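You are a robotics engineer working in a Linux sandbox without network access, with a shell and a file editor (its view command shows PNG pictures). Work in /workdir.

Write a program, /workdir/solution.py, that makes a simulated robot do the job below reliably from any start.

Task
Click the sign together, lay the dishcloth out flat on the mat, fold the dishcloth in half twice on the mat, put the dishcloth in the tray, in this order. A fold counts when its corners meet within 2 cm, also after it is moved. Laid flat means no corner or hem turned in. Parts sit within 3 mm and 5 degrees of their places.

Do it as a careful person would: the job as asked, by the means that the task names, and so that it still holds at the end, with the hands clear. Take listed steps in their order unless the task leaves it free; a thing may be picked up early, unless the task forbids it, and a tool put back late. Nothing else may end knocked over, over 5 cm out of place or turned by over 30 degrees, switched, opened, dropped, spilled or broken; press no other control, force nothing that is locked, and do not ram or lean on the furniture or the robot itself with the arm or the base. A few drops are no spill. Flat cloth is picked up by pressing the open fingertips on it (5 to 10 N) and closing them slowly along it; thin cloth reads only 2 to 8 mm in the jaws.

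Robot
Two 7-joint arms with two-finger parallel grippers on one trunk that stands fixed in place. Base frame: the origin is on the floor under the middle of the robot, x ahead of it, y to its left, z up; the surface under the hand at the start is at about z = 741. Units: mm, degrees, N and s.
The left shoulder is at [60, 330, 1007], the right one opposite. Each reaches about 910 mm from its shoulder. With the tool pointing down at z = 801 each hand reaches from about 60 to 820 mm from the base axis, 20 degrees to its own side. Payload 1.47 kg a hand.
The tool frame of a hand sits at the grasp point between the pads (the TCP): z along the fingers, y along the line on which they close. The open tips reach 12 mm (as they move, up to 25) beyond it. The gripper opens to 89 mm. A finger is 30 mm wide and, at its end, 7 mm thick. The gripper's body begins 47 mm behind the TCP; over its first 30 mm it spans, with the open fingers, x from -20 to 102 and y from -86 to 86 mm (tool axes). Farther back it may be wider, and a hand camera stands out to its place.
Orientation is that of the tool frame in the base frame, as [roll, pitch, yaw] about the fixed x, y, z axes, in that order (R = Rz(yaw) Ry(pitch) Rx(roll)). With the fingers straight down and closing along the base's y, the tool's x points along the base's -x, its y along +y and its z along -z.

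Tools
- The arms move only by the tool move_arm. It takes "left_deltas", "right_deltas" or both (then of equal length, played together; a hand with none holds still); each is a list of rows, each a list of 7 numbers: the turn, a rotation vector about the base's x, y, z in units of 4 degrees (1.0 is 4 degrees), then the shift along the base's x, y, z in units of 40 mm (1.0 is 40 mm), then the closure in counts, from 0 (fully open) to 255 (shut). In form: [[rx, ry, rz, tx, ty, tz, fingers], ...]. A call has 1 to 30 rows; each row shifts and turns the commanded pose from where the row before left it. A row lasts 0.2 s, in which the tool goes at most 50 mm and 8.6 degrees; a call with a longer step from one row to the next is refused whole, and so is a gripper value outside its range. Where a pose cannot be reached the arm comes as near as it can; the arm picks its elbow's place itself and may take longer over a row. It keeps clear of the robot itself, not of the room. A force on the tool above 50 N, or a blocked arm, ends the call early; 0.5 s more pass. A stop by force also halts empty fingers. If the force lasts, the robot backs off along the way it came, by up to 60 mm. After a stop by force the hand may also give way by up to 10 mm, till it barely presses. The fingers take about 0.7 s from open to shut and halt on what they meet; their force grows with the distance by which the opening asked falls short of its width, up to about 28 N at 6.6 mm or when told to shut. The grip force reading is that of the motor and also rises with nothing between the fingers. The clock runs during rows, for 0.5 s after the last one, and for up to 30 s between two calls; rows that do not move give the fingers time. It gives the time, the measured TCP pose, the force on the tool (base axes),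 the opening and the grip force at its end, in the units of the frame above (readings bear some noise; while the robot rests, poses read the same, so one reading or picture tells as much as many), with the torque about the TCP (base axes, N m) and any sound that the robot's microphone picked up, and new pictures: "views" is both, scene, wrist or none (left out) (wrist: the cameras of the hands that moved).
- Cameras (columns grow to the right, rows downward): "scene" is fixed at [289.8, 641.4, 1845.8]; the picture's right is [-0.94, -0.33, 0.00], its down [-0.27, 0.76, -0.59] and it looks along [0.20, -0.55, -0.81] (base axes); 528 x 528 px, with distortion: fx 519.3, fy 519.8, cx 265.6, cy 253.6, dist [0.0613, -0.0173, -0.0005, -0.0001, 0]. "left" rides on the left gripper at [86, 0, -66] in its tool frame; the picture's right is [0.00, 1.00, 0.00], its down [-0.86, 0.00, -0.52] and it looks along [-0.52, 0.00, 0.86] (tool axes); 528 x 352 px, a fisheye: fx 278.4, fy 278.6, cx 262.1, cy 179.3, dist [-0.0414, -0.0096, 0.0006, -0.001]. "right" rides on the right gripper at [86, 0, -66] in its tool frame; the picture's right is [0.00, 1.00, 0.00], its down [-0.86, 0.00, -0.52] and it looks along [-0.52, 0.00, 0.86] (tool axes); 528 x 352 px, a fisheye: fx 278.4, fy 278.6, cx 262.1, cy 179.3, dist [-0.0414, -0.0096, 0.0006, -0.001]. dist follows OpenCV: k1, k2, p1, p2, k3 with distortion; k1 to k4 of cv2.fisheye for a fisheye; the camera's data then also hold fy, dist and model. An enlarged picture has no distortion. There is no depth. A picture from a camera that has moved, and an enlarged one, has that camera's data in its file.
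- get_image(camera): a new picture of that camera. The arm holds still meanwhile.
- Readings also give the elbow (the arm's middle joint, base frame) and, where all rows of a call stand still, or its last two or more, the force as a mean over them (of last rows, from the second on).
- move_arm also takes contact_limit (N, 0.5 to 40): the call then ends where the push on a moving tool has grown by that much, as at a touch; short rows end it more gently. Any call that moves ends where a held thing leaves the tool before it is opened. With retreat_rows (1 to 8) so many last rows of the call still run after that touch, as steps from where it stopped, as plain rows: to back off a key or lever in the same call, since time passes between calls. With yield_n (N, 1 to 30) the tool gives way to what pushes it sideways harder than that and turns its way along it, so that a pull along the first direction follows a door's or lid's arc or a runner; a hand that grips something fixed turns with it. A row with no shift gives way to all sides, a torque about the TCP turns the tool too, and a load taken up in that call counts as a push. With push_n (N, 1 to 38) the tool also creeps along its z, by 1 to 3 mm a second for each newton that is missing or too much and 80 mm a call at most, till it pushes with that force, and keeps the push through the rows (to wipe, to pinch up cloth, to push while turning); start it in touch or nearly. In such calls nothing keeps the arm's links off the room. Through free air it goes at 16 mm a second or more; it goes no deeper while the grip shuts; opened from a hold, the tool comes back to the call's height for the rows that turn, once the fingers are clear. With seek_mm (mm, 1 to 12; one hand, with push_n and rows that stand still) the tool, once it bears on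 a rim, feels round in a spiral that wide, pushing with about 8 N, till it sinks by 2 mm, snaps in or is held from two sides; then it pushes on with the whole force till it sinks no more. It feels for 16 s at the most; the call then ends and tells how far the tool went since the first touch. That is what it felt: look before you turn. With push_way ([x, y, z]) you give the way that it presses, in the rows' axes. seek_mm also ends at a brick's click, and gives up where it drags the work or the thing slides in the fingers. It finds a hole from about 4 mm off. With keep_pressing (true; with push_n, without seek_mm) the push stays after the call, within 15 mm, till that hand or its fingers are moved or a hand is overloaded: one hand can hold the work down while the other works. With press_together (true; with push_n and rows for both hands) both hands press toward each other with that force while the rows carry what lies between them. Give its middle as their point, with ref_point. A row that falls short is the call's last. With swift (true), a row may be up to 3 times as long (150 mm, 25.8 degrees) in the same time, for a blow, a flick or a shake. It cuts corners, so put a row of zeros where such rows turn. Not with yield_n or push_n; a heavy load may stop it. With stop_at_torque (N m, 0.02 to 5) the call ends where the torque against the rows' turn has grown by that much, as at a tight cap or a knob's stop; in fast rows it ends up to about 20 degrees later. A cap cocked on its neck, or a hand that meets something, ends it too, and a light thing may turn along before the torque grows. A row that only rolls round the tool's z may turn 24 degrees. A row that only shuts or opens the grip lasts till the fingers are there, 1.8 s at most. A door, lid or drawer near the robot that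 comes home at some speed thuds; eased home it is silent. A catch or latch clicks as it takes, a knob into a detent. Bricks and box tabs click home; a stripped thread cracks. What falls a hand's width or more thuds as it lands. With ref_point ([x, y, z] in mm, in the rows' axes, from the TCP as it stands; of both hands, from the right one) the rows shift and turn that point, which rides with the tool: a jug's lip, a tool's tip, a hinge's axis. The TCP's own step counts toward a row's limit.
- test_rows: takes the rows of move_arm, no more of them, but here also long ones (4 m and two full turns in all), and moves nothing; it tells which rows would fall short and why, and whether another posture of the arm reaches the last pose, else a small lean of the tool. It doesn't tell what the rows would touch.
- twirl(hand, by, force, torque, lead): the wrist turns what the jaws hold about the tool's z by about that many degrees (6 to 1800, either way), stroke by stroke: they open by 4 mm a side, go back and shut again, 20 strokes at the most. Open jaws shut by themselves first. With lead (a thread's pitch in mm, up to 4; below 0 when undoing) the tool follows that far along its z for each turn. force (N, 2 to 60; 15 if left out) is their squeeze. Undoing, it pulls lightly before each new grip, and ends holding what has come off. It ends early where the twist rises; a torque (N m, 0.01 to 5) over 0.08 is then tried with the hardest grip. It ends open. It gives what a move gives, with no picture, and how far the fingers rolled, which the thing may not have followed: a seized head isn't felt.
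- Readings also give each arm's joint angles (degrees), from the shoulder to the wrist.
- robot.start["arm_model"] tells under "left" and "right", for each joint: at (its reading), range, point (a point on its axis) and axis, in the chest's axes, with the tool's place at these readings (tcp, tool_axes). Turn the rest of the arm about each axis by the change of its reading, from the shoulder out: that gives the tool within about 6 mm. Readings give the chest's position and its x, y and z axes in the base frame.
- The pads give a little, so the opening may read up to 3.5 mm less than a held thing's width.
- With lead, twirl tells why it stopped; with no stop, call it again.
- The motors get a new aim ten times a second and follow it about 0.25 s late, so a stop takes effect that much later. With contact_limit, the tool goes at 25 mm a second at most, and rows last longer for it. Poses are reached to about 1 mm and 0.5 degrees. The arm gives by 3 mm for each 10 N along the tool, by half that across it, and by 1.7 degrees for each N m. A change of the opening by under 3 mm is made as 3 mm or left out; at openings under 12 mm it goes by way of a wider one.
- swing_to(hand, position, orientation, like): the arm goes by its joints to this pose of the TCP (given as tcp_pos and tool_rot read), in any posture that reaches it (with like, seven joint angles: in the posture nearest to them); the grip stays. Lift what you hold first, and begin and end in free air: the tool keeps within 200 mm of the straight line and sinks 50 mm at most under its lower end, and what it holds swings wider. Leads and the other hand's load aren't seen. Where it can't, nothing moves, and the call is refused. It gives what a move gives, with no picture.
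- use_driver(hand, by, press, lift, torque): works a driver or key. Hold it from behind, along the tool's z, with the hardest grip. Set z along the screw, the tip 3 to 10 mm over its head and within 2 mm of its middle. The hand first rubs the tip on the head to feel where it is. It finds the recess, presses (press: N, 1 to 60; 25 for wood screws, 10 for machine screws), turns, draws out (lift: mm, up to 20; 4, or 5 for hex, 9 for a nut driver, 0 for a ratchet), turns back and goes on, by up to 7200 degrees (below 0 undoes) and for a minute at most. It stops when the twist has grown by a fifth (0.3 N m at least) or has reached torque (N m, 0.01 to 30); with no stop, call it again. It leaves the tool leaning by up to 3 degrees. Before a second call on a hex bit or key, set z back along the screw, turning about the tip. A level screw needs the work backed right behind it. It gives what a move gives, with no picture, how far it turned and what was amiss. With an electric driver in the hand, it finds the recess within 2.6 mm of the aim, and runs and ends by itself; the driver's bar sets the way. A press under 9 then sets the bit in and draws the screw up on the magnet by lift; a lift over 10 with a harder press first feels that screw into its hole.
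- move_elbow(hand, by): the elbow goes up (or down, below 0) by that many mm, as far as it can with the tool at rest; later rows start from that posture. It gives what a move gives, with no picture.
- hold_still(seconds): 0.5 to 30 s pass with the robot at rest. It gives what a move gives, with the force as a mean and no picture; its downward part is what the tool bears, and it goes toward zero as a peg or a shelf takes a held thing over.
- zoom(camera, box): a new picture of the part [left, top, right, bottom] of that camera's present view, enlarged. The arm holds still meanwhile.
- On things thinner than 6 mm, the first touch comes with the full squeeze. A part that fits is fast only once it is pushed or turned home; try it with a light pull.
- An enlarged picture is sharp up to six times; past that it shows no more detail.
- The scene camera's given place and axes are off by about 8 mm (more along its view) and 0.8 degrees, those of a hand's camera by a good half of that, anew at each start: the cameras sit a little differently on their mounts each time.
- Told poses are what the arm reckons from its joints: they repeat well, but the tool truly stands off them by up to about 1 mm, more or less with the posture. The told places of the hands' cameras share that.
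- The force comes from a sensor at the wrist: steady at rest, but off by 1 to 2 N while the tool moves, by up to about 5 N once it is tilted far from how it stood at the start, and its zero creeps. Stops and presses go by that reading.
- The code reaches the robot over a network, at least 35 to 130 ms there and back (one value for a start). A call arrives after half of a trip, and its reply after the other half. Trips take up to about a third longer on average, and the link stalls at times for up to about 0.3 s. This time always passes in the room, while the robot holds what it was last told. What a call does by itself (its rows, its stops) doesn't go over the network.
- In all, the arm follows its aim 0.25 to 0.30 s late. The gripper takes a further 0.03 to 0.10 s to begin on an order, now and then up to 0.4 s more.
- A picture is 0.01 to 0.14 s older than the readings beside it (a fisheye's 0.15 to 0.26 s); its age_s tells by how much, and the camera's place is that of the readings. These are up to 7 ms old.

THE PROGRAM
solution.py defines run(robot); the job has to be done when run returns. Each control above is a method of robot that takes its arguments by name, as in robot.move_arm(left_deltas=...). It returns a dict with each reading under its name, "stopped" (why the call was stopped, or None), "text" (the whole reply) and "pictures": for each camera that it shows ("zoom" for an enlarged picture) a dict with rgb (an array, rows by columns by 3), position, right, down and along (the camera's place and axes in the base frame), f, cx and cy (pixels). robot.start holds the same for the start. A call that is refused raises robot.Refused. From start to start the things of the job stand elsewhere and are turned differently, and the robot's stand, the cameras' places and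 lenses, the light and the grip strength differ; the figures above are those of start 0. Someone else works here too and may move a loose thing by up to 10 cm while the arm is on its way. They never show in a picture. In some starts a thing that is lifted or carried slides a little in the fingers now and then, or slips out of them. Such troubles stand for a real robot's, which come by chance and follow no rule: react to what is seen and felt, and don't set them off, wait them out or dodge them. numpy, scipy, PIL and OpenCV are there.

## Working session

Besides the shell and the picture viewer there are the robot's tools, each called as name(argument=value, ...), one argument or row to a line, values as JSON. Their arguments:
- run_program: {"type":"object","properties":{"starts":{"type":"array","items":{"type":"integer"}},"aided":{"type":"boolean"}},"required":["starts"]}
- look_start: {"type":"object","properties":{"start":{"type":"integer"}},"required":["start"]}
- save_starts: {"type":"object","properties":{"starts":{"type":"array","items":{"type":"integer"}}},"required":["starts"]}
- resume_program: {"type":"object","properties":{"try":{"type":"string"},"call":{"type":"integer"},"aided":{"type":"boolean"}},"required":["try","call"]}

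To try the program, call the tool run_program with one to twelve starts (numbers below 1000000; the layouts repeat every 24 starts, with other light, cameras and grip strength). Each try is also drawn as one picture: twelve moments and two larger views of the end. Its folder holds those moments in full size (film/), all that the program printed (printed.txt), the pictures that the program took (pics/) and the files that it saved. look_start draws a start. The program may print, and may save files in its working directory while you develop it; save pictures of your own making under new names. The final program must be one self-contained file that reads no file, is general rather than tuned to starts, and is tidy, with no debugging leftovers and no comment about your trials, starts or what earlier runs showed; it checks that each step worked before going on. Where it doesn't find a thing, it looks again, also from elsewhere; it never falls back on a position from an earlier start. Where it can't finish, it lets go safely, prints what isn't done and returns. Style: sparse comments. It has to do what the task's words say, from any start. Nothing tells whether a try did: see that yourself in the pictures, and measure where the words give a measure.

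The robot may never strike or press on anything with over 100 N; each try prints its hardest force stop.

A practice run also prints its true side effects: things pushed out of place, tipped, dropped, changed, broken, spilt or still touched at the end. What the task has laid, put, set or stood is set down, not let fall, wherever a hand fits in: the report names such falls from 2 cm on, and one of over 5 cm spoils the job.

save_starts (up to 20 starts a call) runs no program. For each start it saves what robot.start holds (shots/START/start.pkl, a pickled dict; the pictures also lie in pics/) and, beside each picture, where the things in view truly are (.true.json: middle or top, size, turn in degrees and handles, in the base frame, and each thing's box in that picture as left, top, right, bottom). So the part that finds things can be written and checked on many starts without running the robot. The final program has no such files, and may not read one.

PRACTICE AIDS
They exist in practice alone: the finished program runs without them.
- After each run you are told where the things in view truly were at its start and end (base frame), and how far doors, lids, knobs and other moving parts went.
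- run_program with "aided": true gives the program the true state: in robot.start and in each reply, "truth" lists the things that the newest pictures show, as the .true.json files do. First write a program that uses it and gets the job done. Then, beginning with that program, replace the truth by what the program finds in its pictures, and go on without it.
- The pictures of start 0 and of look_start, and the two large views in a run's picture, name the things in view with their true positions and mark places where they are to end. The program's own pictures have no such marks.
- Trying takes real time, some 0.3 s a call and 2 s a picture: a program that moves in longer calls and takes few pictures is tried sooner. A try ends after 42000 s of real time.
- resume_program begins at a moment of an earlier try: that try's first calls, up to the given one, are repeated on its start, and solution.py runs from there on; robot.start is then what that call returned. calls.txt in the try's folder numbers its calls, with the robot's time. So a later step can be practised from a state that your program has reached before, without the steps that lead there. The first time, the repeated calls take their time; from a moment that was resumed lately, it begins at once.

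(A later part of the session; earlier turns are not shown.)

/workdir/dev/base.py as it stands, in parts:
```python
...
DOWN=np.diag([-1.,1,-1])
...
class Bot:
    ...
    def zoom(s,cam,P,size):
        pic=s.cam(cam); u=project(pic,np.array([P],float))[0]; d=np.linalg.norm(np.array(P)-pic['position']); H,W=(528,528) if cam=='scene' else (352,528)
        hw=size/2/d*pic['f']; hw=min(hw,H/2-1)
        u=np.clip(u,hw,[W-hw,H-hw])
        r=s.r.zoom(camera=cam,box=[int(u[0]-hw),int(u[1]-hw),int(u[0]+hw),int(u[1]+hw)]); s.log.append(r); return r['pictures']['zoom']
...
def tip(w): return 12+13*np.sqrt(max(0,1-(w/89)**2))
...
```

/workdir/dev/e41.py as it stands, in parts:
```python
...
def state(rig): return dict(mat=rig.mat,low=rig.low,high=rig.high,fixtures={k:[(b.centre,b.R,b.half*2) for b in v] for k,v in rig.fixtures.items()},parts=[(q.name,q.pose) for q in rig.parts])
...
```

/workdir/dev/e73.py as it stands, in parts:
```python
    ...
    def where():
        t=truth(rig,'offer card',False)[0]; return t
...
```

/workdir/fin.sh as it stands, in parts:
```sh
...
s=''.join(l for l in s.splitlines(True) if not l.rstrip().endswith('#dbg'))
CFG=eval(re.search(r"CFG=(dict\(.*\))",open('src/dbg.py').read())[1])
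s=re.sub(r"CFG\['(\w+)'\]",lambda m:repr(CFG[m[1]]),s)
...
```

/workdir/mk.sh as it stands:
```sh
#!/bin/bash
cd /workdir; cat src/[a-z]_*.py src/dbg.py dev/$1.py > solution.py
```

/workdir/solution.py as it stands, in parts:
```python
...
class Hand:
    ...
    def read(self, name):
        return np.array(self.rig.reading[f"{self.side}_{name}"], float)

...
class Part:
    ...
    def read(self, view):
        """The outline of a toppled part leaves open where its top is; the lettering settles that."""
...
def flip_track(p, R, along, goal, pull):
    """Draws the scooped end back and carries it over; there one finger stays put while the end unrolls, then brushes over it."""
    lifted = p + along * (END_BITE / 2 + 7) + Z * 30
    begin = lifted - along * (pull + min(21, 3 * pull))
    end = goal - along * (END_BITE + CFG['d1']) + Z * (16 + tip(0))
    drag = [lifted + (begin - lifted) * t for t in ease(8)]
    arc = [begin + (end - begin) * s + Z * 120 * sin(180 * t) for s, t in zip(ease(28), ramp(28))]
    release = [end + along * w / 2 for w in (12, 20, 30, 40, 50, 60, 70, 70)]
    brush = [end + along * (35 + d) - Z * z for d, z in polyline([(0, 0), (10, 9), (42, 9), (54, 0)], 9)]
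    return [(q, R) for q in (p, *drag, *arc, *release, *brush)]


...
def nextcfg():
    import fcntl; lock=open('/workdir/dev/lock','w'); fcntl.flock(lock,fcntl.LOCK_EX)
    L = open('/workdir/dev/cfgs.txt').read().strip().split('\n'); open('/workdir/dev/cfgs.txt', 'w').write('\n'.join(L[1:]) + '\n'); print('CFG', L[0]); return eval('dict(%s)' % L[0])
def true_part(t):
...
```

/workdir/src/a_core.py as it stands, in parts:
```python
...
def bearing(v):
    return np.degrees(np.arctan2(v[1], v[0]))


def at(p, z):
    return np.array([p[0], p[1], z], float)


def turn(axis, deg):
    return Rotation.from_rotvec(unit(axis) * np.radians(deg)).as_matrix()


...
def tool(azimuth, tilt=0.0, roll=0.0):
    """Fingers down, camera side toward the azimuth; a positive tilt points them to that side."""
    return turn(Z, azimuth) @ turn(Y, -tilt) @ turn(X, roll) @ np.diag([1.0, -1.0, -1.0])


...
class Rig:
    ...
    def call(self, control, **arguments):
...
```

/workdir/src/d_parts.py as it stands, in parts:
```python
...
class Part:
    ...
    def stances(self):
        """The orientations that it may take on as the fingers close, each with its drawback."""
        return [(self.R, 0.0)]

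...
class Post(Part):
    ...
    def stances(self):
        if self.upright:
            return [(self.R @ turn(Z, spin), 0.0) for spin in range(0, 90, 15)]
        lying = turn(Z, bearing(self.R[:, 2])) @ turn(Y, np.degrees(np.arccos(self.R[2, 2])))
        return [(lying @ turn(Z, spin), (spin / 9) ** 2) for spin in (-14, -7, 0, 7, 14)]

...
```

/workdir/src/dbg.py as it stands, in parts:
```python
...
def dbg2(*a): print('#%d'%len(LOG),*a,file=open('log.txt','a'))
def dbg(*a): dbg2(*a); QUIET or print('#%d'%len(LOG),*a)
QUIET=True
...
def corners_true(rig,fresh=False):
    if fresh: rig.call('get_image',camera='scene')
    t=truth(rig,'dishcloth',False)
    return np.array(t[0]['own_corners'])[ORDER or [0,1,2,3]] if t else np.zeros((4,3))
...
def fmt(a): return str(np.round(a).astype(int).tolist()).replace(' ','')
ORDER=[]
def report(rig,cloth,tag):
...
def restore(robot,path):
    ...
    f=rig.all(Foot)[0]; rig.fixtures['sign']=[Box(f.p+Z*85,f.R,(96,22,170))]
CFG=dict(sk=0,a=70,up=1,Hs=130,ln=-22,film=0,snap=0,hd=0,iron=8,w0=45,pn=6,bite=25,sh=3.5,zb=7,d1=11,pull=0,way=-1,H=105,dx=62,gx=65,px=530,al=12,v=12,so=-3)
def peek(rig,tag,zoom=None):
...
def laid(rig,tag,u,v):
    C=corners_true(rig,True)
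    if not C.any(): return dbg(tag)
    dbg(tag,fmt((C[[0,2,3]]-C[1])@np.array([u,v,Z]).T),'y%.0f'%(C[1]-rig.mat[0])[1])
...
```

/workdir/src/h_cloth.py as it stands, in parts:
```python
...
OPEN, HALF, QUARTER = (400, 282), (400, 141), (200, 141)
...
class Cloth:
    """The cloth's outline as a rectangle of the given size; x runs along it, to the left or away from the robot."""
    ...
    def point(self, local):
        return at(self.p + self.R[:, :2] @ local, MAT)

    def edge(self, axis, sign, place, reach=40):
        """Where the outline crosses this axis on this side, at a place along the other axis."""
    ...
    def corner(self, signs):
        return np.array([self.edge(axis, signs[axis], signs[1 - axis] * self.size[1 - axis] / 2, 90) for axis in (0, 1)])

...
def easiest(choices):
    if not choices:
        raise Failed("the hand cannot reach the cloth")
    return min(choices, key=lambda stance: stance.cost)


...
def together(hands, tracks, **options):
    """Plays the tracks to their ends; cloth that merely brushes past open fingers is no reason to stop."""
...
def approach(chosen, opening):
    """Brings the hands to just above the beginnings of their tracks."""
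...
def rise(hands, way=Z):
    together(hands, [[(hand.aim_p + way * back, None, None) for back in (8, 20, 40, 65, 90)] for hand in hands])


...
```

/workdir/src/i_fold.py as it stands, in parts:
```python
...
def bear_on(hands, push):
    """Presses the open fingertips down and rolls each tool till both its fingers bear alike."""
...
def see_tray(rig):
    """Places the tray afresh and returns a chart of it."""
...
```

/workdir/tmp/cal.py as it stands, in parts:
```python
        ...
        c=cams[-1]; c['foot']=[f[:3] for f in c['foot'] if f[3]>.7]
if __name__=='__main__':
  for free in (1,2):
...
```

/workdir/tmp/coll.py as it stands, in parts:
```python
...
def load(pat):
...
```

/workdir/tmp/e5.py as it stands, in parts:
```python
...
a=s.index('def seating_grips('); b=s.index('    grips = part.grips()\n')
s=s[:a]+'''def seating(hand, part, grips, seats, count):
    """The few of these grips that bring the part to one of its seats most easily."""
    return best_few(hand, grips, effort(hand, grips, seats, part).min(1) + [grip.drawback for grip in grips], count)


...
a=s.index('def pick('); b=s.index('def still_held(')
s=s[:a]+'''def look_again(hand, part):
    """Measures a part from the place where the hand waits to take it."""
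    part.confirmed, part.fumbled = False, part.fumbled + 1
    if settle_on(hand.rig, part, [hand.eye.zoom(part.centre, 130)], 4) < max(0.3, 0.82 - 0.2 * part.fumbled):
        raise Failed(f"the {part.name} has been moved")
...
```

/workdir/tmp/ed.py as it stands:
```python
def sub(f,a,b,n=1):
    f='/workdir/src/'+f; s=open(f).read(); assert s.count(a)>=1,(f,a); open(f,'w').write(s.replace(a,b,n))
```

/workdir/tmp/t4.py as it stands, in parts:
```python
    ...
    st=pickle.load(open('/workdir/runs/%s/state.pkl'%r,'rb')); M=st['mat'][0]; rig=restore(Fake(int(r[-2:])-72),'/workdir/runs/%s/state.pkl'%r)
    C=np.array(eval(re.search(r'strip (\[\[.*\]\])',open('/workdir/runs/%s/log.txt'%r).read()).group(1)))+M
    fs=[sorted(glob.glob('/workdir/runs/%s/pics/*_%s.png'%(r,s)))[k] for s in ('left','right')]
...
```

View /workdir/tmp/a.png

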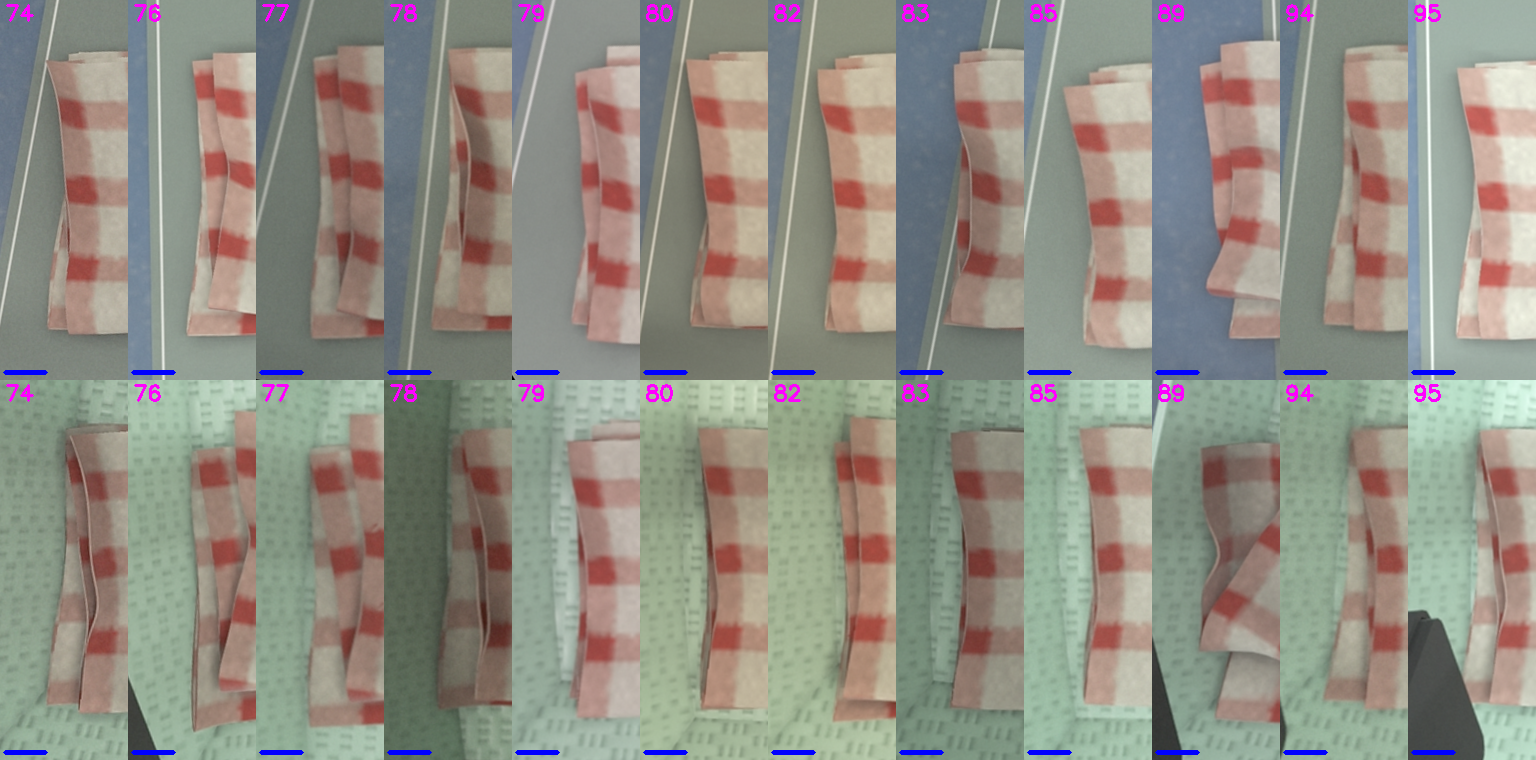

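```bash
cd /workdir; cat > tmp/pool.py <<'E'
import glob,re,numpy as np,sys
rows=[]
for d in sorted(glob.glob('/workdir/runs/1[5-9]*_start*')):
    run=int(d.split('/')[-1][:3])
    if run<154: continue
    try: L=[l.split()[1:] for l in open(d+'/log.txt')]; src=open(d+'/solution.py').read()
    except OSError: continue
    g=lambda k:[w for w in L if w and w[0]==k]
    cfg=eval(re.search(r"CFG=(dict\(.*\))",src)[1])
    if g('CFG'): cfg.update(eval('dict(%s)'%''.join(g('CFG')[0][1:])))
    if cfg.get('ps',0) or cfg.get('a',70)!=70: continue
    d1=cfg['d1'] if "CFG['d1']" in src else 17
    Q=[w for w in g('quarter') if 'SPREAD' in w]; T=[w for w in g('tray') if 'SPREAD' in w]
    if len(Q)<2 or not T: continue
    it=[i for i,w in enumerate(L) if w and w[0]=='top'][-1]
    sc=[(float(w[1]),float(w[2])) for w in L[:it] if w and w[0]=='scoop']; sp=[(float(w[1]),float(w[2])) for w in L[it:] if w and w[0]=='scoop']
    over=8*(sc[-1][1]<4.55 and 'overrun' in src)
    if g('overrun'): over=float(g('overrun')[-1][1])
    rows.append(dict(n=d.split('/')[-1].replace('start',''),d1=d1+over,nf=len(sc),w=sc[-1],sp=sp,hand=g('far')[-1][1][0],pull=int(g('top')[-1][1]),Q0=np.array(eval(Q[0][-3])),Q1=np.array(eval(Q[1][-3])),q=int(Q[1][-1]),T=np.array(eval(T[-1][-3])),t=int(T[-1][-1]),dx=cfg['dx']))
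if __name__=='__main__':
  print(len(rows))
  for lo,hi in ((0,4.55),(4.55,5.3),(5.3,5.8),(5.8,6.3),(6.3,7),(7,8.5),(8.5,30)):
    R=[r for r in rows if lo<=r['w'][1]<hi and r['nf']==1]
    if R:
        v=np.array([[r['Q1'][1,1]+r['d1']-11,r['Q1'][2,1]+r['d1']-11] for r in R]); print(lo,hi,len(R),'C2v,C3v @11',v.mean(0).round(1),v.std(0).round(1),'T',sorted(r['t'] for r in R)[-8:],'retry',sum(len(r['sp'])>1 for r in R))
  for r in rows:
    if r['w'][1]>7.4 or len(r['sp'])>1 or r['t']>20: print(r['n'],r['d1'],r['nf'],r['w'],r['hand'],r['pull'],r['sp'],r['Q0'][1:].tolist(),r['Q1'][1:].tolist(),r['T'].tolist(),r['t'])
  for d1 in sorted({r['d1'] for r in rows}):
    R=[r for r in rows if r['d1']==d1 and 4.55<r['w'][1]<8.5 and r['nf']==1]
    if R: print(d1,len(R),np.mean([r['Q1'][1:].ravel() for r in R],0).round(1),np.std([r['Q1'][1:].ravel() for r in R],0).round(1))
  for lo,hi in ((-20,-3),(-3,0),(0,3),(3,6),(6,9),(9,30)):
    R=[r for r in rows if lo<=r['Q1'][1,1]<hi]; print('C2v',lo,hi,sorted(r['t'] for r in R))
E
python3 tmp/pool.py | sed 's/, /,/g' | cut -c1-200
```

```text
110
0 4.55 3 C2v,C3v @11 [12.7  7. ] [4.6 7.1] T [6,9,12] retry 0
4.55 5.3 10 C2v,C3v @11 [7.6 4.1] [1.5 4.1] T [10,11,12,13,14,15,21,65] retry 0
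5.3 5.8 11 C2v,C3v @11 [7.  4.9] [3.5 3.8] T [11,11,12,12,14,16,17,23] retry 0
5.8 6.3 21 C2v,C3v @11 [5.4 5. ] [4.  3.7] T [13,13,13,15,17,18,18,21] retry 0
6.3 7 56 C2v,C3v @11 [4.2 4.6] [2.6 3.6] T [19,19,20,20,21,21,30,51] retry 1
7 8.5 3 C2v,C3v @11 [ 0. -1.] [5.  6.2] T [10,14,28] retry 0
8.5 30 4 C2v,C3v @11 [12.8  9.2] [4.5 8.6] T [22,44,48,76] retry 1
155_148 17 1 (7.9,5.2) r 4 [(3.6,3.2)] [[4,2,1],[9,11,4]] [[4,3,0],[0,5,4]] [[-2,-2,-3],[-1,-58,10],[-7,-64,-4]] 65
155_156 17 1 (6.7,5.9) r 8 [(7.6,3.9)] [[-2,7,1],[2,10,12]] [[-3,8,1],[-9,3,10]] [[-1,-9,-2],[-7,5,1],[-13,3,11]] 21
156_94 17 2 (6.2,4.3) r 0 [(8.6,3.9)] [[17,15,-1],[21,19,10]] [[17,15,0],[20,18,8]] [[3,-4,-2],[2,20,0],[1,15,9]] 24
158_170 17 1 (8.4,7.6) r 59 [(6.1,3.2)] [[10,-2,1],[13,-4,12]] [[8,-2,1],[1,-6,8]] [[-1,-4,-7],[9,-2,0],[-4,-7,-1]] 14
158_179 17 2 (7.6,3.6) l 0 [(5.6,3.6)] [[-5,16,5],[-3,-21,3]] [[-4,17,0],[-3,-20,4]] [[-2,-7,-5],[-9,7,17],[-19,2,7]] 27
159_76 17 1 (7.6,6.9) r 0 [(2.3,2.0),(3.6,3.3)] [[-7,0,1],[-3,1,10]] [[-7,0,1],[-5,0,9]] [[-3,-6,-1],[-12,2,5],[-42,-29,-1]] 51
159_77 17 1 (6.8,4.8) r 0 [(3.7,3.1)] [[3,1,2],[3,-5,11]] [[3,1,2],[1,-6,10]] [[-2,-2,-5],[1,-1,1],[-16,-8,-9]] 21
159_79 17 1 (8.4,6.9) r 26 [(6.3,3.9)] [[8,4,2],[12,2,14]] [[7,3,2],[-2,-2,9]] [[-4,-2,-4],[8,1,2],[-11,-5,-4]] 21
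160_204 17 1 (10.1,9.7) r 11 [(3.6,3.1)] [[-2,0,14],[-5,-4,15]] [[0,2,8],[-6,-3,7]] [[-3,-4,-9],[12,0,7],[1,-5,6]] 22
162_76 8 1 (9.2,9.2) r 3 [(7.9,7.6)] [[0,16,0],[8,13,4]] [[1,16,0],[1,9,3]] [[-2,-5,-1],[-10,8,9],[-42,-22,0]] 48
162_77 8 1 (7.5,6.5) r 0 [(5.4,2.7)] [[1,-1,2],[7,7,8]] [[1,-1,2],[0,2,8]] [[-3,-2,-6],[0,-6,-6],[-16,-9,-11]] 21
164_82 11 1 (10.5,10.5) r 0 [(10.5,7.5)] [[-5,9,1],[-5,10,5]] [[-5,10,1],[-11,4,5]] [[-4,-8,-10],[-14,5,9],[-41,-14,-7]] 44
164_91 11 1 (6.8,6.5) l 52 [(3.0,3.0)] [[6,4,1],[9,-3,13]] [[7,3,1],[9,-3,9]] [[30,-1,-5],[8,-4,-1],[3,-8,0]] 30
167_72 9 1 (8.8,7.1) r 0 [(6.5,2.7)] [[0,-5,2],[3,-7,11]] [[1,-5,2],[3,-7,10]] [[15,-2,-5],[0,-5,-3],[-11,-10,-10]] 28
167_95 9 1 (5.9,5.6) r 3 [(6.8,2.8)] [[2,7,1],[8,14,8]] [[1,6,2],[-4,3,8]] [[-3,-6,-11],[-4,5,10],[-17,-1,0]] 23
168_89 9 1 (10.8,10.5) l 1 [(2.5,2.5),(2.5,2.5),(9.3,6.5)] [[-1,21,-2],[7,24,6]] [[-2,22,-1],[6,26,6]] [[-2,-7,-7],[1,15,29],[-50,-31,-4]] 76
8 1 [ 1. -1.  2.  0.  2.  8.] [0. 0. 0. 0. 0. 0.]
9 8 [ 2.6  4.6  1.  -0.4  2.6  8. ] [2.  4.1 0.7 2.9 4.2 2.8]
10 2 [ 0.5  5.5  1.  -2.   4.5  5.5] [1.5 3.5 1.  1.  0.5 1.5]
11 15 [3.2 3.3 1.3 2.8 1.7 8.7] [2.6 2.2 0.8 3.9 3.1 2. ]
17 75 [ 3.5 -0.3  1.5  4.2 -0.4  9. ] [3.5 3.1 0.7 4.6 3.5 1.7]
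C2v -20 -3 [7,8,9,10,11,12,13,13,18,20,28]
C2v -3 0 [7,8,8,8,8,9,9,9,10,10,10,10,11,11,11,12,12,12,12,13,14,14,15,16,16,19,20,21]
C2v 0 3 [7,8,8,8,8,8,9,9,10,10,10,11,11,11,11,11,12,12,12,13,13,14,14,14,14,15,17,17,18,21,22,51]
C2v 3 6 [6,7,9,9,9,10,11,11,11,11,12,12,13,13,14,14,16,18,18,18,21,30,65]
C2v 6 9 [9,10,11,17,19,19,21,23]
C2v 9 30 [13,13,15,24,27,44,48,76]
```

```bash
cd /workdir; grep -n -A28 "^class Rig" src/a_core.py; grep -ln "resume\|arm_model" dev/*.py | tail -3; tail -4 runs/168_start76/calls.txt; tail -1 runs/168_start77/calls.txt; tail -1 runs/168_start82/calls.txt; tail -1 runs/168_start89/calls.txt; grep -n -A22 "^class Chart" src/e_chart.py; grep -n -A12 "def layer" src/e_chart.py; grep -n -A14 "    def zoom\|    def wide" src/b_view.py
```

```text
212:class Rig:
213-    """The robot with its latest readings and what is known to stand around it."""
214-
215-    def __init__(self, robot):
216-        self.robot, self.reading, self.settled, self.rows_played = robot, robot.start, False, 0
217-        self.fixtures, self.parts = {"unseen": [Box((950, 0, TABLE + 130), np.eye(3), (460, 1400, 260))]}, []
218-        self.trunk = Box((-35, 0, 1100), np.eye(3), (140, 340, 720))
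219-        self.mat, self.tray, self.low, self.high, self.doubted, self.dragged = None, None, None, None, [], []
220-        self.strayed, self.uncovered, self.clicks, self.fumbles = False, False, 0, 0
221-        self.left, self.right = self.hands = Hand(self, "left"), Hand(self, "right")
222-
223-    def call(self, control, **arguments):
224-        try:
225-            reply = getattr(self.robot, control)(**arguments)
226-        except self.robot.Refused as why:
227-            raise Failed(f"{control} was refused: {why}") from None
228-        if "left_tcp_pos" in reply:
229-            self.reading, self.settled = reply, control == "hold_still"
230-        self.clicks += "snap" in reply["text"]
231-        return reply
232-
233-    disturbed = property(lambda self: self.strayed or self.uncovered or any(part.fumbled > 1 for part in self.parts))
234-
235-    def all(self, kind):
236-        return [part for part in self.parts if type(part) is kind]
237-
238-    def settle(self):
239-        """Pictures lag behind the readings, so they only count once the arms have come to rest."""
240-        if not self.settled:
dev/base.py
dev/patch1.py
225 418.8 s hold_still
226 418.8 s get_image
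227 419.9 s get_image
228 419.9 s zoom
203 361.4 s zoom
157 284.0 s zoom
257 466.2 s zoom
73:class Chart:
74-    """The table seen from above, put together from wide pictures."""
75-
76-    def __init__(self, views, low=(130, -720), high=(1030, 800)):
77-        self.views = views
78-        self.grid = np.stack(np.meshgrid(*(np.arange(a, a + (b - a) // (4 * CELL) * 4 * CELL - 1, CELL) for a, b in zip(low[:2], high[:2])), indexing="ij"), -1)
79-        self.colours = [shades(view) for view in views]
80-        self.free = [~own_hand(view, 5 if view.mount.any() else 16) & (colours[..., 2] > -1.7)
81-                     for view, colours in zip(views, self.colours)]
82-
83-    def cover(self, pieces, margin=5):
84-        """Leaves out whatever these pieces account for."""
85-        self.free = [free & ~stencil(view, pieces, margin) for view, free in zip(self.views, self.free)]
86-
87-    def layer(self, shade, z):
88-        """For each cell at this height, how far the pictures show this shade there; steep views count most."""
89-        coarse = cv2.resize(self.grid, None, fx=0.25, fy=0.25)
90-        points = np.dstack([coarse, np.full(coarse.shape[:2], z)])
91-        shown, seen = 0, 0.02
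92-        for view, colours, free in zip(self.views, self.colours, self.free):
93-            pixels, weight = (cv2.resize(np.float32(values), self.grid.shape[1::-1])
94-                              for values in (view.project(points), unit(view.origin - points)[..., 2] ** 6))
95-            both = cv2.remap(np.float32(np.dstack([matches(colours, shade) & free, free])), pixels, None, cv2.INTER_LINEAR)
87:    def layer(self, shade, z):
88-        """For each cell at this height, how far the pictures show this shade there; steep views count most."""
89-        coarse = cv2.resize(self.grid, None, fx=0.25, fy=0.25)
90-        points = np.dstack([coarse, np.full(coarse.shape[:2], z)])
91-        shown, seen = 0, 0.02
92-        for view, colours, free in zip(self.views, self.colours, self.free):
93-            pixels, weight = (cv2.resize(np.float32(values), self.grid.shape[1::-1])
94-                              for values in (view.project(points), unit(view.origin - points)[..., 2] ** 6))
95-            both = cv2.remap(np.float32(np.dstack([matches(colours, shade) & free, free])), pixels, None, cv2.INTER_LINEAR)
96-            shown, seen = shown + both[..., 0] * weight, seen + both[..., 1] * weight
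97-        return shown / seen
98-
99-    def best(self, score, yaws):
66:    def wide(self):
67-        self.hand.rig.settle()
68-        return self.view(self.hand.rig.call("get_image", camera=self.hand.side)["pictures"][self.hand.side])
69-
70:    def zoom(self, point, size):
71-        """An enlarged picture about this many millimetres across."""
72-        hand, lens = self.hand, self.lens.mounted(self.mount)
73-        hand.rig.settle()
74-        point = lens.p + lens.R @ hand.R.T @ (point - hand.p)
75-        half = np.clip(np.arctan(size / 2 / norm(point - lens.origin)) * lens.focal[0], 30, lens.size[1] / 2 - 1)
76-        middle = np.clip(lens.project(point), half, lens.size - half)
77-        box = [int(v) for v in (*(middle - half), *(middle + half))]
78-        return self.view(hand.rig.call("zoom", camera=hand.side, box=box)["pictures"]["zoom"])
79-
80-    def pose(self, point, R, distance, pitch=0.0):
81-        """Where the TCP has to be to see the point at this distance, so many degrees above the picture's middle."""
82-        return point - R @ (turn(Y, pitch) @ self.axis * distance + self.place)
83-
84-    def vantages(self, point, azimuths, tilts, distances, pitch=12.0, alone=False):
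```

```bash
cd /workdir/tmp && python3 - <<'E'
from ed import sub
s=open('../src/i_fold.py').read()
s+='''

def overhang(laid):
    """How far the top sheet's free corner has swung out beyond the others."""
    return laid.edge(1, 1, 85, 50) - laid.edge(1, -1, 85, 50) - QUARTER[1]


def straighten(rig, laid, overhang):
    """Turns the top sheet back, under the open fingertips, about the corner where the two creases meet."""
    pivot, opening = laid.point(laid.corner((-1, 1))), CFG['ro']
    yaws = laid.yaw - np.degrees(overhang / 200) * np.linspace(1, 0, 10)
    tracks = [[(pivot + turn(Z, yaw) @ (CFG['rx'], -CFG['ry'], 12 + tip(opening)), tool(yaw + spin)) for yaw in yaws] for spin in (0, 180)]
    stance = easiest(stances(rig.right, tracks, opening))
    hands = approach([stance], opening)
    together(hands, [[(None, None, None)] * 3])
    bear_on(hands, CFG['rp'])
    level, z = stance.track[0][1].T @ rig.right.aim_R, rig.right.aim_p[2]
    laid_ = globals()['laid']; laid_(rig, 'pressed', laid.R[:, 1], laid.R[:, 0])  #dbg
    together(hands, [[(at(p, z), R @ level, None) for p, R in stance.track]], push_n=CFG['rp'], push_way=DOWN)
    laid_(rig, 'slid', laid.R[:, 1], laid.R[:, 0])  #dbg
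    rise(hands)
'''
open('../src/i_fold.py','w').write(s)
sub('dbg.py',"CFG=dict(sk=0,","CFG=dict(ro=70,rx=160,ry=70,rp=3,sk=0,")
E
cd /workdir; grep -n "arm_model" src/*.py dev/base.py | cut -c1-220; cat > dev/e77.py <<'E'
def run(robot):
    global QUIET; QUIET=False
    name,line=open('/workdir/dev/cfgs.txt').read().strip().split(' ',1); CFG.update(eval('dict(%s)'%line))
    n=int(name.split('start')[1])
    if 'arm_model' not in robot.start:
        robot.start['arm_model']=pickle.load(open('/workdir/shots/%d/start.pkl'%(n%24),'rb'))['arm_model']
    for s in ('left','right'): robot.start.setdefault('pictures',{}).update(robot.get_image(camera=s)['pictures'])
    robot.start.update({k:v for k,v in robot.hold_still(seconds=.5).items() if k!='pictures'})
    rig=restore(robot,'/workdir/runs/%s/state.pkl'%name); ORDER[:]=[3,2,1,0]
    for k in range(CFG.get('n',2)+1):
        cloth=Cloth(see_tray(rig),QUARTER); report(rig,cloth,'tray'); rig.right.eye.zoom(cloth.p,300)
        C=corners_true(rig); over=-(C[3]-C[1])@cloth.R[:,1]; dbg('over %.0f seen %.0f'%(over,overhang(cloth)),fmt(C[1]))
        if over<6 or k==CFG.get('n',2): break
        straighten(rig,cloth,over)
E
echo "168_start77 rp=3" > dev/cfgs.txt; ./mk.sh e77
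```

```text
src/a_core.py:141:        model = start["arm_model"][side]
dev/base.py:93:        m=st['arm_model'][h]; s.q0=np.array(m['at']); s.lim=np.array(m['range']); c=np.array(st['chest position'])
```

resume_program(
  try="168_start77",
  call=203,
  aided=true,
)

```text
start 77: the program ran to its end; ended at 394 s after 30 calls; force stops 0; side effects: none; picture: runs/169_start77/film.png
truly, at the start (base frame, mm): card frame middle [683.0, -55.0, 768.0], turned -178.0 degrees; offer card middle [697.0, 162.0, 778.0], turned -103.0 degrees; header clip middle [634.0, 251.0, 755.0], turned 95.0 degrees; sign post middle [738.0, -223.0, 749.0], turned 125.0 degrees; sign post middle [677.0, -166.0, 749.0], turned -86.0 degrees; dishcloth middle [400.0, 307.0, 739.0], its own corners [[221.0, 406.0, 675.0], [227.0, 132.0, 738.0], [622.0, 213.0, 741.0], [561.0, 488.0, 741.0]], 100% lying open; mat top [440.0, -50.0, 741.0], turned -90.0 degrees; show tray top [524.0, -487.0, 744.0], turned -81.0 degrees; sign foot middle [665.0, 50.0, 752.0], turned -90.0 degrees; card block middle [696.0, 162.0, 750.0], turned -103.0 degrees; tray middle [524.0, -487.0, 771.0], turned -81.0 degrees
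truly, at the end (base frame, mm): card frame middle [683.0, -55.0, 768.0], turned -178.0 degrees; offer card middle [697.0, 162.0, 778.0], turned -103.0 degrees; header clip middle [634.0, 251.0, 755.0], turned 95.0 degrees; sign post middle [738.0, -223.0, 749.0], turned 125.0 degrees; sign post middle [677.0, -166.0, 749.0], turned -86.0 degrees; dishcloth middle [498.0, -487.0, 749.0], its own corners [[530.0, -380.0, 757.0], [522.0, -376.0, 761.0], [524.0, -375.0, 760.0], [528.0, -378.0, 753.0]], 27% lying open; mat top [440.0, -50.0, 741.0], turned -90.0 degrees; show tray top [524.0, -487.0, 744.0], turned -81.0 degrees; tray middle [524.0, -487.0, 771.0], turned -81.0 degrees
#8 tray m0.92 a1.01 yaw 102 [[-2,-5,-4],[4,0,2],[-17,-19,-1]] SPREAD 29
#9 over 17 seen 12 [544,-377,749]
#15 pressed [[-3,-5,-5],[3,0,2],[-18,-18,-5]] y-329
#17 slid [[-3,-4,-7],[3,-1,1],[-20,-15,-15]] y-327
#26 tray m0.92 a0.98 yaw 112 [[-3,-4,-7],[2,0,1],[-4,-7,-3]] SPREAD 10
#27 over 4 seen 2 [524,-375,760]
```

```bash
cd /workdir && cat > tmp/z.py <<'E'
import glob,cv2,numpy as np,sys,os
rows=[]
for r in sys.argv[1:]:
    for d in sorted(glob.glob('/workdir/runs/%s_start*'%r)):
        rows+= [cv2.resize(cv2.imread(f),(420,420))[70:350] for f in sorted(glob.glob(d+'/pics/*zoom.png'))[-3:]]
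while len(rows)%3: rows.append(rows[0]*0)
cv2.imwrite('/workdir/tmp/a.png',np.vstack([np.hstack(rows[i:i+3]) for i in range(0,len(rows),3)]))
E
rm -f tmp/a.png; python3 tmp/z.py 169; ls runs/169_start77/pics | grep png | tr '\n' ' '; grep level runs/169_start77/log.txt; echo "168_start76 rp=3" > dev/cfgs.txt
```

```text
240_zoom.png 241_left.png 242_right.png 247_right.png 251_right.png 252_scene.png 253_zoom.png 259_scene.png 261_scene.png 266_right.png 269_right.png 270_scene.png 271_zoom.png #14 level [-2.]
```

View /workdir/tmp/a.png

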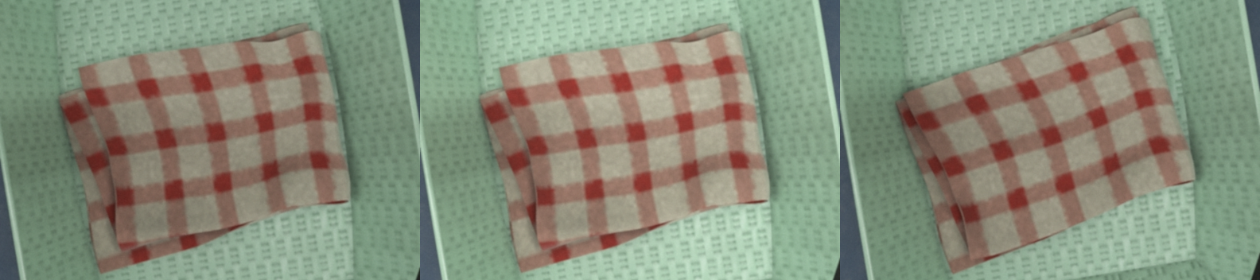

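```bash
cd /workdir && sed -i 's/straighten(rig,cloth,over)/straighten(rig,cloth,over*CFG.get("g",1))/' dev/e77.py && ./mk.sh e77 && echo "168_start77 rp=3,g=0.01,n=1" > dev/cfgs.txt
```

```text
(no output)
```

resume_program(
  try="168_start77",
  call=203,
  aided=true,
)

```text
start 77: the program ran to its end; ended at 395 s after 31 calls; force stops 0; side effects: none; picture: runs/170_start77/film.png
truly, at the start (base frame, mm): card frame middle [683.0, -55.0, 768.0], turned -178.0 degrees; offer card middle [697.0, 162.0, 778.0], turned -103.0 degrees; header clip middle [634.0, 251.0, 755.0], turned 95.0 degrees; sign post middle [738.0, -223.0, 749.0], turned 125.0 degrees; sign post middle [677.0, -166.0, 749.0], turned -86.0 degrees; dishcloth middle [400.0, 307.0, 739.0], its own corners [[221.0, 406.0, 675.0], [227.0, 132.0, 738.0], [622.0, 213.0, 741.0], [561.0, 488.0, 741.0]], 100% lying open; mat top [440.0, -50.0, 741.0], turned -90.0 degrees; show tray top [524.0, -487.0, 744.0], turned -81.0 degrees; sign foot middle [665.0, 50.0, 752.0], turned -90.0 degrees; card block middle [696.0, 162.0, 750.0], turned -103.0 degrees; tray middle [524.0, -487.0, 771.0], turned -81.0 degrees
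truly, at the end (base frame, mm): card frame middle [683.0, -55.0, 768.0], turned -178.0 degrees; offer card middle [697.0, 162.0, 778.0], turned -103.0 degrees; header clip middle [634.0, 251.0, 755.0], turned 95.0 degrees; sign post middle [738.0, -223.0, 749.0], turned 125.0 degrees; sign post middle [677.0, -166.0, 749.0], turned -86.0 degrees; dishcloth middle [509.0, -490.0, 749.0], its own corners [[565.0, -392.0, 748.0], [540.0, -378.0, 751.0], [544.0, -377.0, 750.0], [547.0, -381.0, 745.0]], 28% lying open; mat top [440.0, -50.0, 741.0], turned -90.0 degrees; show tray top [524.0, -487.0, 744.0], turned -81.0 degrees; tray middle [524.0, -487.0, 771.0], turned -81.0 degrees
#8 tray m0.92 a1.01 yaw 102 [[-2,-5,-4],[4,0,2],[-17,-19,-1]] SPREAD 29
#9 over 17 seen 12 [544,-377,749]
#16 pressed [[-2,-5,-4],[3,-1,2],[-18,-20,-2]] y-329
#18 slid [[-2,-5,-5],[3,0,1],[-18,-20,-3]] y-329
#27 tray m0.92 a1.01 yaw 102 [[-2,-5,-5],[4,0,1],[-17,-19,-2]] SPREAD 29
#28 over 17 seen 11 [544,-377,750]
```

```bash
cd /workdir && echo "168_start76 rp=3" > dev/cfgs.txt
```

```text
(no output)
```

resume_program(
  try="168_start76",
  call=228,
  aided=true,
)

```text
start 76: the program ran to its end; ended at 472 s after 43 calls; force stops 0; side effects: none; picture: runs/171_start76/film.png
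truly, at the start (base frame, mm): card frame middle [619.0, -209.0, 769.0], turned 18.0 degrees; offer card middle [644.0, 78.0, 778.0], turned -92.0 degrees; header clip middle [706.0, 148.0, 755.0], turned 96.0 degrees; sign post middle [659.0, -328.0, 749.0], turned 115.0 degrees; sign post middle [742.0, -320.0, 749.0], turned -153.0 degrees; dishcloth middle [402.0, 270.0, 739.0], its own corners [[249.0, 472.0, 741.0], [223.0, 204.0, 671.0], [547.0, 77.0, 742.0], [631.0, 345.0, 741.0]], 100% lying open; mat top [440.0, -150.0, 741.0], turned -90.0 degrees; show tray top [490.0, -585.0, 744.0], turned -92.0 degrees
truly, at the end (base frame, mm): card frame middle [619.0, -209.0, 769.0], turned 18.0 degrees; offer card middle [644.0, 78.0, 778.0], turned -92.0 degrees; header clip middle [706.0, 148.0, 755.0], turned 96.0 degrees; sign post middle [659.0, -328.0, 749.0], turned 115.0 degrees; sign post middle [742.0, -320.0, 749.0], turned -153.0 degrees; dishcloth middle [404.0, -565.0, 751.0], its own corners [[471.0, -475.0, 756.0], [460.0, -469.0, 763.0], [460.0, -468.0, 761.0], [459.0, -469.0, 758.0]], 26% lying open; mat top [440.0, -150.0, 741.0], turned -90.0 degrees; show tray top [484.0, -579.0, 744.0], turned -91.0 degrees; tray middle [484.0, -579.0, 772.0], turned -91.0 degrees
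#5 tray m0.96 a1.05 yaw 84 [[0,-3,-2],[0,-3,2],[-21,-23,2]] SPREAD 31
#6 over 21 seen 14 [486,-481,747]
#15 pressed [[0,-4,-2],[-1,-3,3],[-22,-24,2]] y-333
#17 slid [[-1,-3,-7],[-1,-2,0],[-22,-16,-13]] y-325
#23 tray m0.96 a1.01 yaw 90 [[-1,-3,-5],[-1,-2,1],[-11,-9,-6]] SPREAD 15
#24 over 11 seen 9 [469,-472,761]
#31 pressed [[1,-1,-3],[0,-2,0],[-10,-9,-3]] y-327
#33 slid [[0,-1,-3],[-1,-2,0],[-11,-8,-4]] y-321
#39 tray m0.95 a1.00 yaw 94 [[1,-1,-3],[0,-1,2],[-11,-8,-5]] SPREAD 14
#40 over 11 seen 7 [460,-468,761]
```

```bash
cd /workdir/tmp && python3 - <<'E'
from ed import sub
sub('i_fold.py',"    laid_ = globals()['laid']; laid_(rig, 'pressed', laid.R[:, 1], laid.R[:, 0])  #dbg\n","    where(rig, 'pressed')  #dbg\n")
sub('i_fold.py',"    laid_(rig, 'slid', laid.R[:, 1], laid.R[:, 0])  #dbg\n    rise(hands)\n","    where(rig, 'slid')  #dbg\n    for k in range(CFG.get('st', 0)): together(hands, [[(rig.right.aim_p + Z * 3, None, None)]]); where(rig, 'up')  #dbg\n    rise(hands)\n    where(rig, 'risen')  #dbg\n")
s=open('../src/dbg.py').read()+'''def where(rig,tag):
    C=corners_true(rig,True); dbg(tag,fmt(C),fmt(rig.right.p),'%.0f'%bearing(rig.right.R[:,1]),fmt(rig.right.force))
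    if CFG.get('st'): rig.call('get_image',camera='right')
'''
open('../src/dbg.py','w').write(s)
E
cd ..; ./mk.sh e77 && echo "168_start77 rp=3,n=1,st=3" > dev/cfgs.txt
```

```text
(no output)
```

resume_program(
  try="168_start77",
  call=203,
  aided=true,
)

```text
start 77: the program ran to its end; ended at 396 s after 43 calls; force stops 0; side effects: none; picture: runs/172_start77/film.png
truly, at the start (base frame, mm): card frame middle [683.0, -55.0, 768.0], turned -178.0 degrees; offer card middle [697.0, 162.0, 778.0], turned -103.0 degrees; header clip middle [634.0, 251.0, 755.0], turned 95.0 degrees; sign post middle [738.0, -223.0, 749.0], turned 125.0 degrees; sign post middle [677.0, -166.0, 749.0], turned -86.0 degrees; dishcloth middle [400.0, 307.0, 739.0], its own corners [[221.0, 406.0, 675.0], [227.0, 132.0, 738.0], [622.0, 213.0, 741.0], [561.0, 488.0, 741.0]], 100% lying open; mat top [440.0, -50.0, 741.0], turned -90.0 degrees; show tray top [524.0, -487.0, 744.0], turned -81.0 degrees; sign foot middle [665.0, 50.0, 752.0], turned -90.0 degrees; card block middle [696.0, 162.0, 750.0], turned -103.0 degrees; tray middle [524.0, -487.0, 771.0], turned -81.0 degrees
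truly, at the end (base frame, mm): card frame middle [683.0, -55.0, 768.0], turned -178.0 degrees; offer card middle [697.0, 162.0, 778.0], turned -103.0 degrees; header clip middle [634.0, 251.0, 755.0], turned 95.0 degrees; sign post middle [738.0, -223.0, 749.0], turned 125.0 degrees; sign post middle [677.0, -166.0, 749.0], turned -86.0 degrees; dishcloth middle [499.0, -488.0, 749.0], its own corners [[531.0, -380.0, 757.0], [523.0, -376.0, 760.0], [525.0, -375.0, 759.0], [529.0, -378.0, 753.0]], 27% lying open; mat top [440.0, -50.0, 741.0], turned -90.0 degrees; show tray top [524.0, -487.0, 744.0], turned -81.0 degrees; tray middle [524.0, -487.0, 771.0], turned -81.0 degrees
#8 tray m0.92 a1.01 yaw 102 [[-2,-5,-4],[4,0,2],[-17,-19,-1]] SPREAD 29
#9 over 17 seen 12 [544,-377,749]
#15 pressed [[547,-382,745],[543,-377,750],[540,-379,751],[564,-392,746]] [517,-431,769] -172 [0,1,1]
#18 slid [[529,-378,752],[525,-375,759],[523,-377,760],[548,-385,745]] [504,-428,768] -168 [0,0,3]
#21 up [[529,-378,752],[525,-375,759],[522,-377,760],[547,-386,746]] [503,-428,769] -168 [0,0,0]
#24 up [[529,-378,752],[525,-375,759],[522,-377,760],[547,-386,747]] [503,-428,772] -168 [0,0,0]
#27 up [[529,-378,752],[525,-375,759],[522,-377,760],[547,-386,747]] [503,-428,776] -168 [0,1,0]
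#30 risen [[529,-378,753],[525,-375,759],[523,-376,760],[531,-380,757]] [503,-428,865] -168 [0,0,0]
#39 tray m0.92 a0.98 yaw 110 [[-3,-4,-6],[2,0,1],[-4,-7,-2]] SPREAD 9
#40 over 4 seen 3 [525,-375,759]
```

```bash
cd /workdir && rm -f tmp/a.png; python3 - <<'E'
import glob,cv2,numpy as np
fs=sorted(glob.glob('/workdir/runs/172_start77/pics/*right.png'))[-8:-2]
ims=[cv2.imread(f) for f in fs]
cv2.imwrite('tmp/a.png',np.vstack([np.hstack(ims[:3]),np.hstack(ims[3:])]))
E
```

```text
(no output)
```

View /workdir/tmp/a.png

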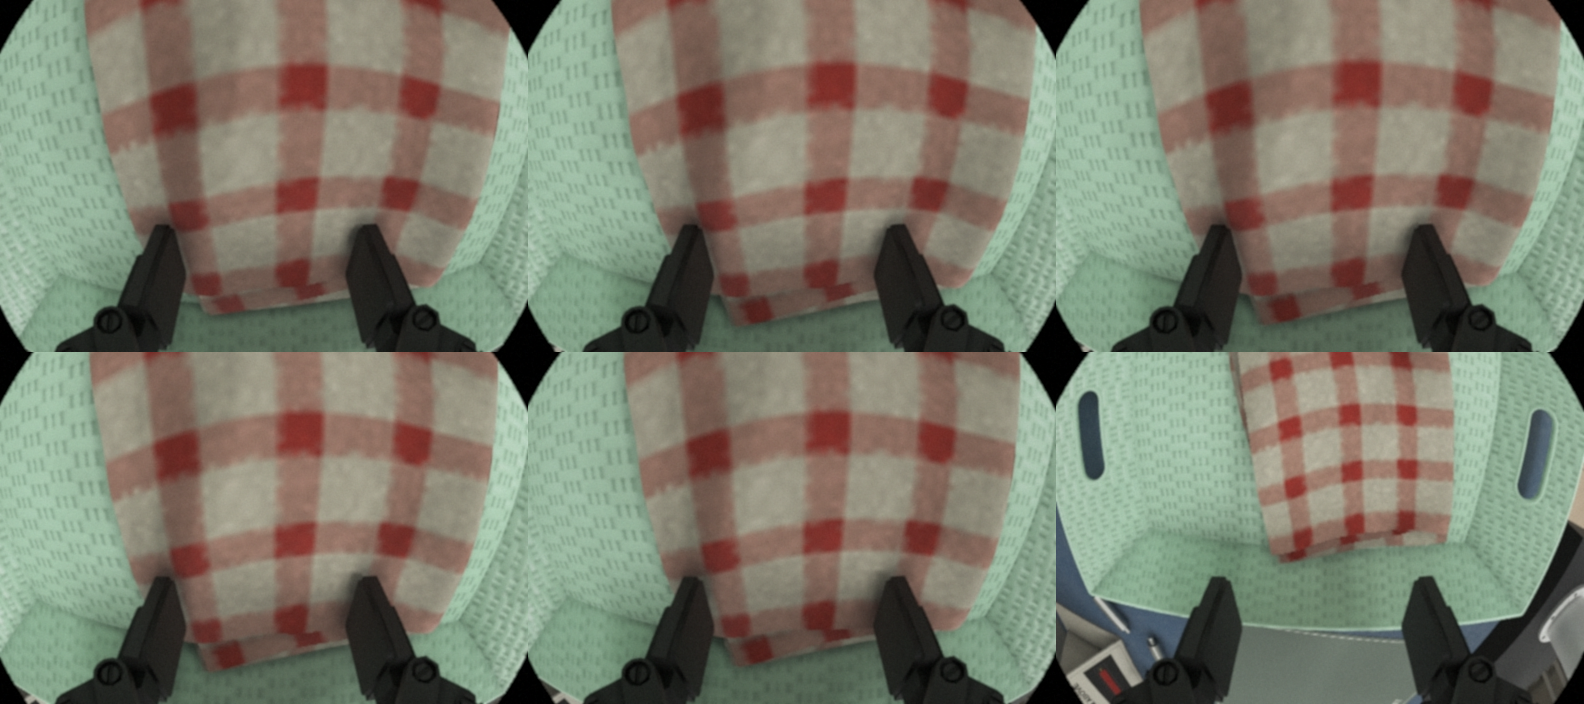

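```bash
cd /workdir/tmp && python3 - <<'E'
from ed import sub
sub('i_fold.py',"    stance = easiest(stances(rig.right, tracks, opening))\n    hands = approach([stance], opening)\n","    if 'mv' in CFG: tracks = [[(t[0][0] + laid.R @ (CFG['mv'][1], CFG['mv'][0], 0) * s, turn(Z, CFG['mv'][2] * s) @ t[0][1]) for s in np.linspace(0, 1, 10)] for t in tracks]  #dbg\n    stance = easiest(stances(rig.right, tracks, opening))\n    hands = approach([stance], opening)\n")
sub('dbg.py',"    C=corners_true(rig,True); dbg(tag,fmt(C),fmt(rig.right.p)","    C=corners_true(rig,True); dbg2(tag,fmt(C),fmt(rig.right.p)")
E
cd ..; ./mk.sh e77 && echo "168_start77 rp=3,n=1,mv=(0,8,0)" > dev/cfgs.txt
```

```text
(no output)
```

resume_program(
  try="168_start77",
  call=203,
  aided=true,
)

```text
start 77: the program ran to its end; ended at 395 s after 32 calls; force stops 0; side effects: none; picture: runs/173_start77/film.png
truly, at the start (base frame, mm): card frame middle [683.0, -55.0, 768.0], turned -178.0 degrees; offer card middle [697.0, 162.0, 778.0], turned -103.0 degrees; header clip middle [634.0, 251.0, 755.0], turned 95.0 degrees; sign post middle [738.0, -223.0, 749.0], turned 125.0 degrees; sign post middle [677.0, -166.0, 749.0], turned -86.0 degrees; dishcloth middle [400.0, 307.0, 739.0], its own corners [[221.0, 406.0, 675.0], [227.0, 132.0, 738.0], [622.0, 213.0, 741.0], [561.0, 488.0, 741.0]], 100% lying open; mat top [440.0, -50.0, 741.0], turned -90.0 degrees; show tray top [524.0, -487.0, 744.0], turned -81.0 degrees; sign foot middle [665.0, 50.0, 752.0], turned -90.0 degrees; card block middle [696.0, 162.0, 750.0], turned -103.0 degrees; tray middle [524.0, -487.0, 771.0], turned -81.0 degrees
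truly, at the end (base frame, mm): card frame middle [683.0, -55.0, 768.0], turned -178.0 degrees; offer card middle [697.0, 162.0, 778.0], turned -103.0 degrees; header clip middle [634.0, 251.0, 755.0], turned 95.0 degrees; sign post middle [738.0, -223.0, 749.0], turned 125.0 degrees; sign post middle [677.0, -166.0, 749.0], turned -86.0 degrees; dishcloth middle [505.0, -483.0, 749.0], its own corners [[546.0, -378.0, 757.0], [539.0, -374.0, 760.0], [541.0, -373.0, 759.0], [545.0, -376.0, 752.0]], 27% lying open; mat top [440.0, -50.0, 741.0], turned -90.0 degrees; show tray top [524.0, -487.0, 744.0], turned -81.0 degrees; tray middle [524.0, -487.0, 771.0], turned -81.0 degrees
#8 tray m0.92 a1.01 yaw 102 [[-2,-5,-4],[4,0,2],[-17,-19,-1]] SPREAD 29
#9 over 17 seen 12 [544,-377,749]
#28 tray m0.91 a0.97 yaw 105 [[-3,-4,-7],[2,0,1],[-4,-6,-2]] SPREAD 10
#29 over 4 seen 1 [541,-373,759]
```

```bash
cd /workdir && echo "168_start77 rp=3,n=1,mv=(0,0,6)" > dev/cfgs.txt
```

```text
(no output)
```

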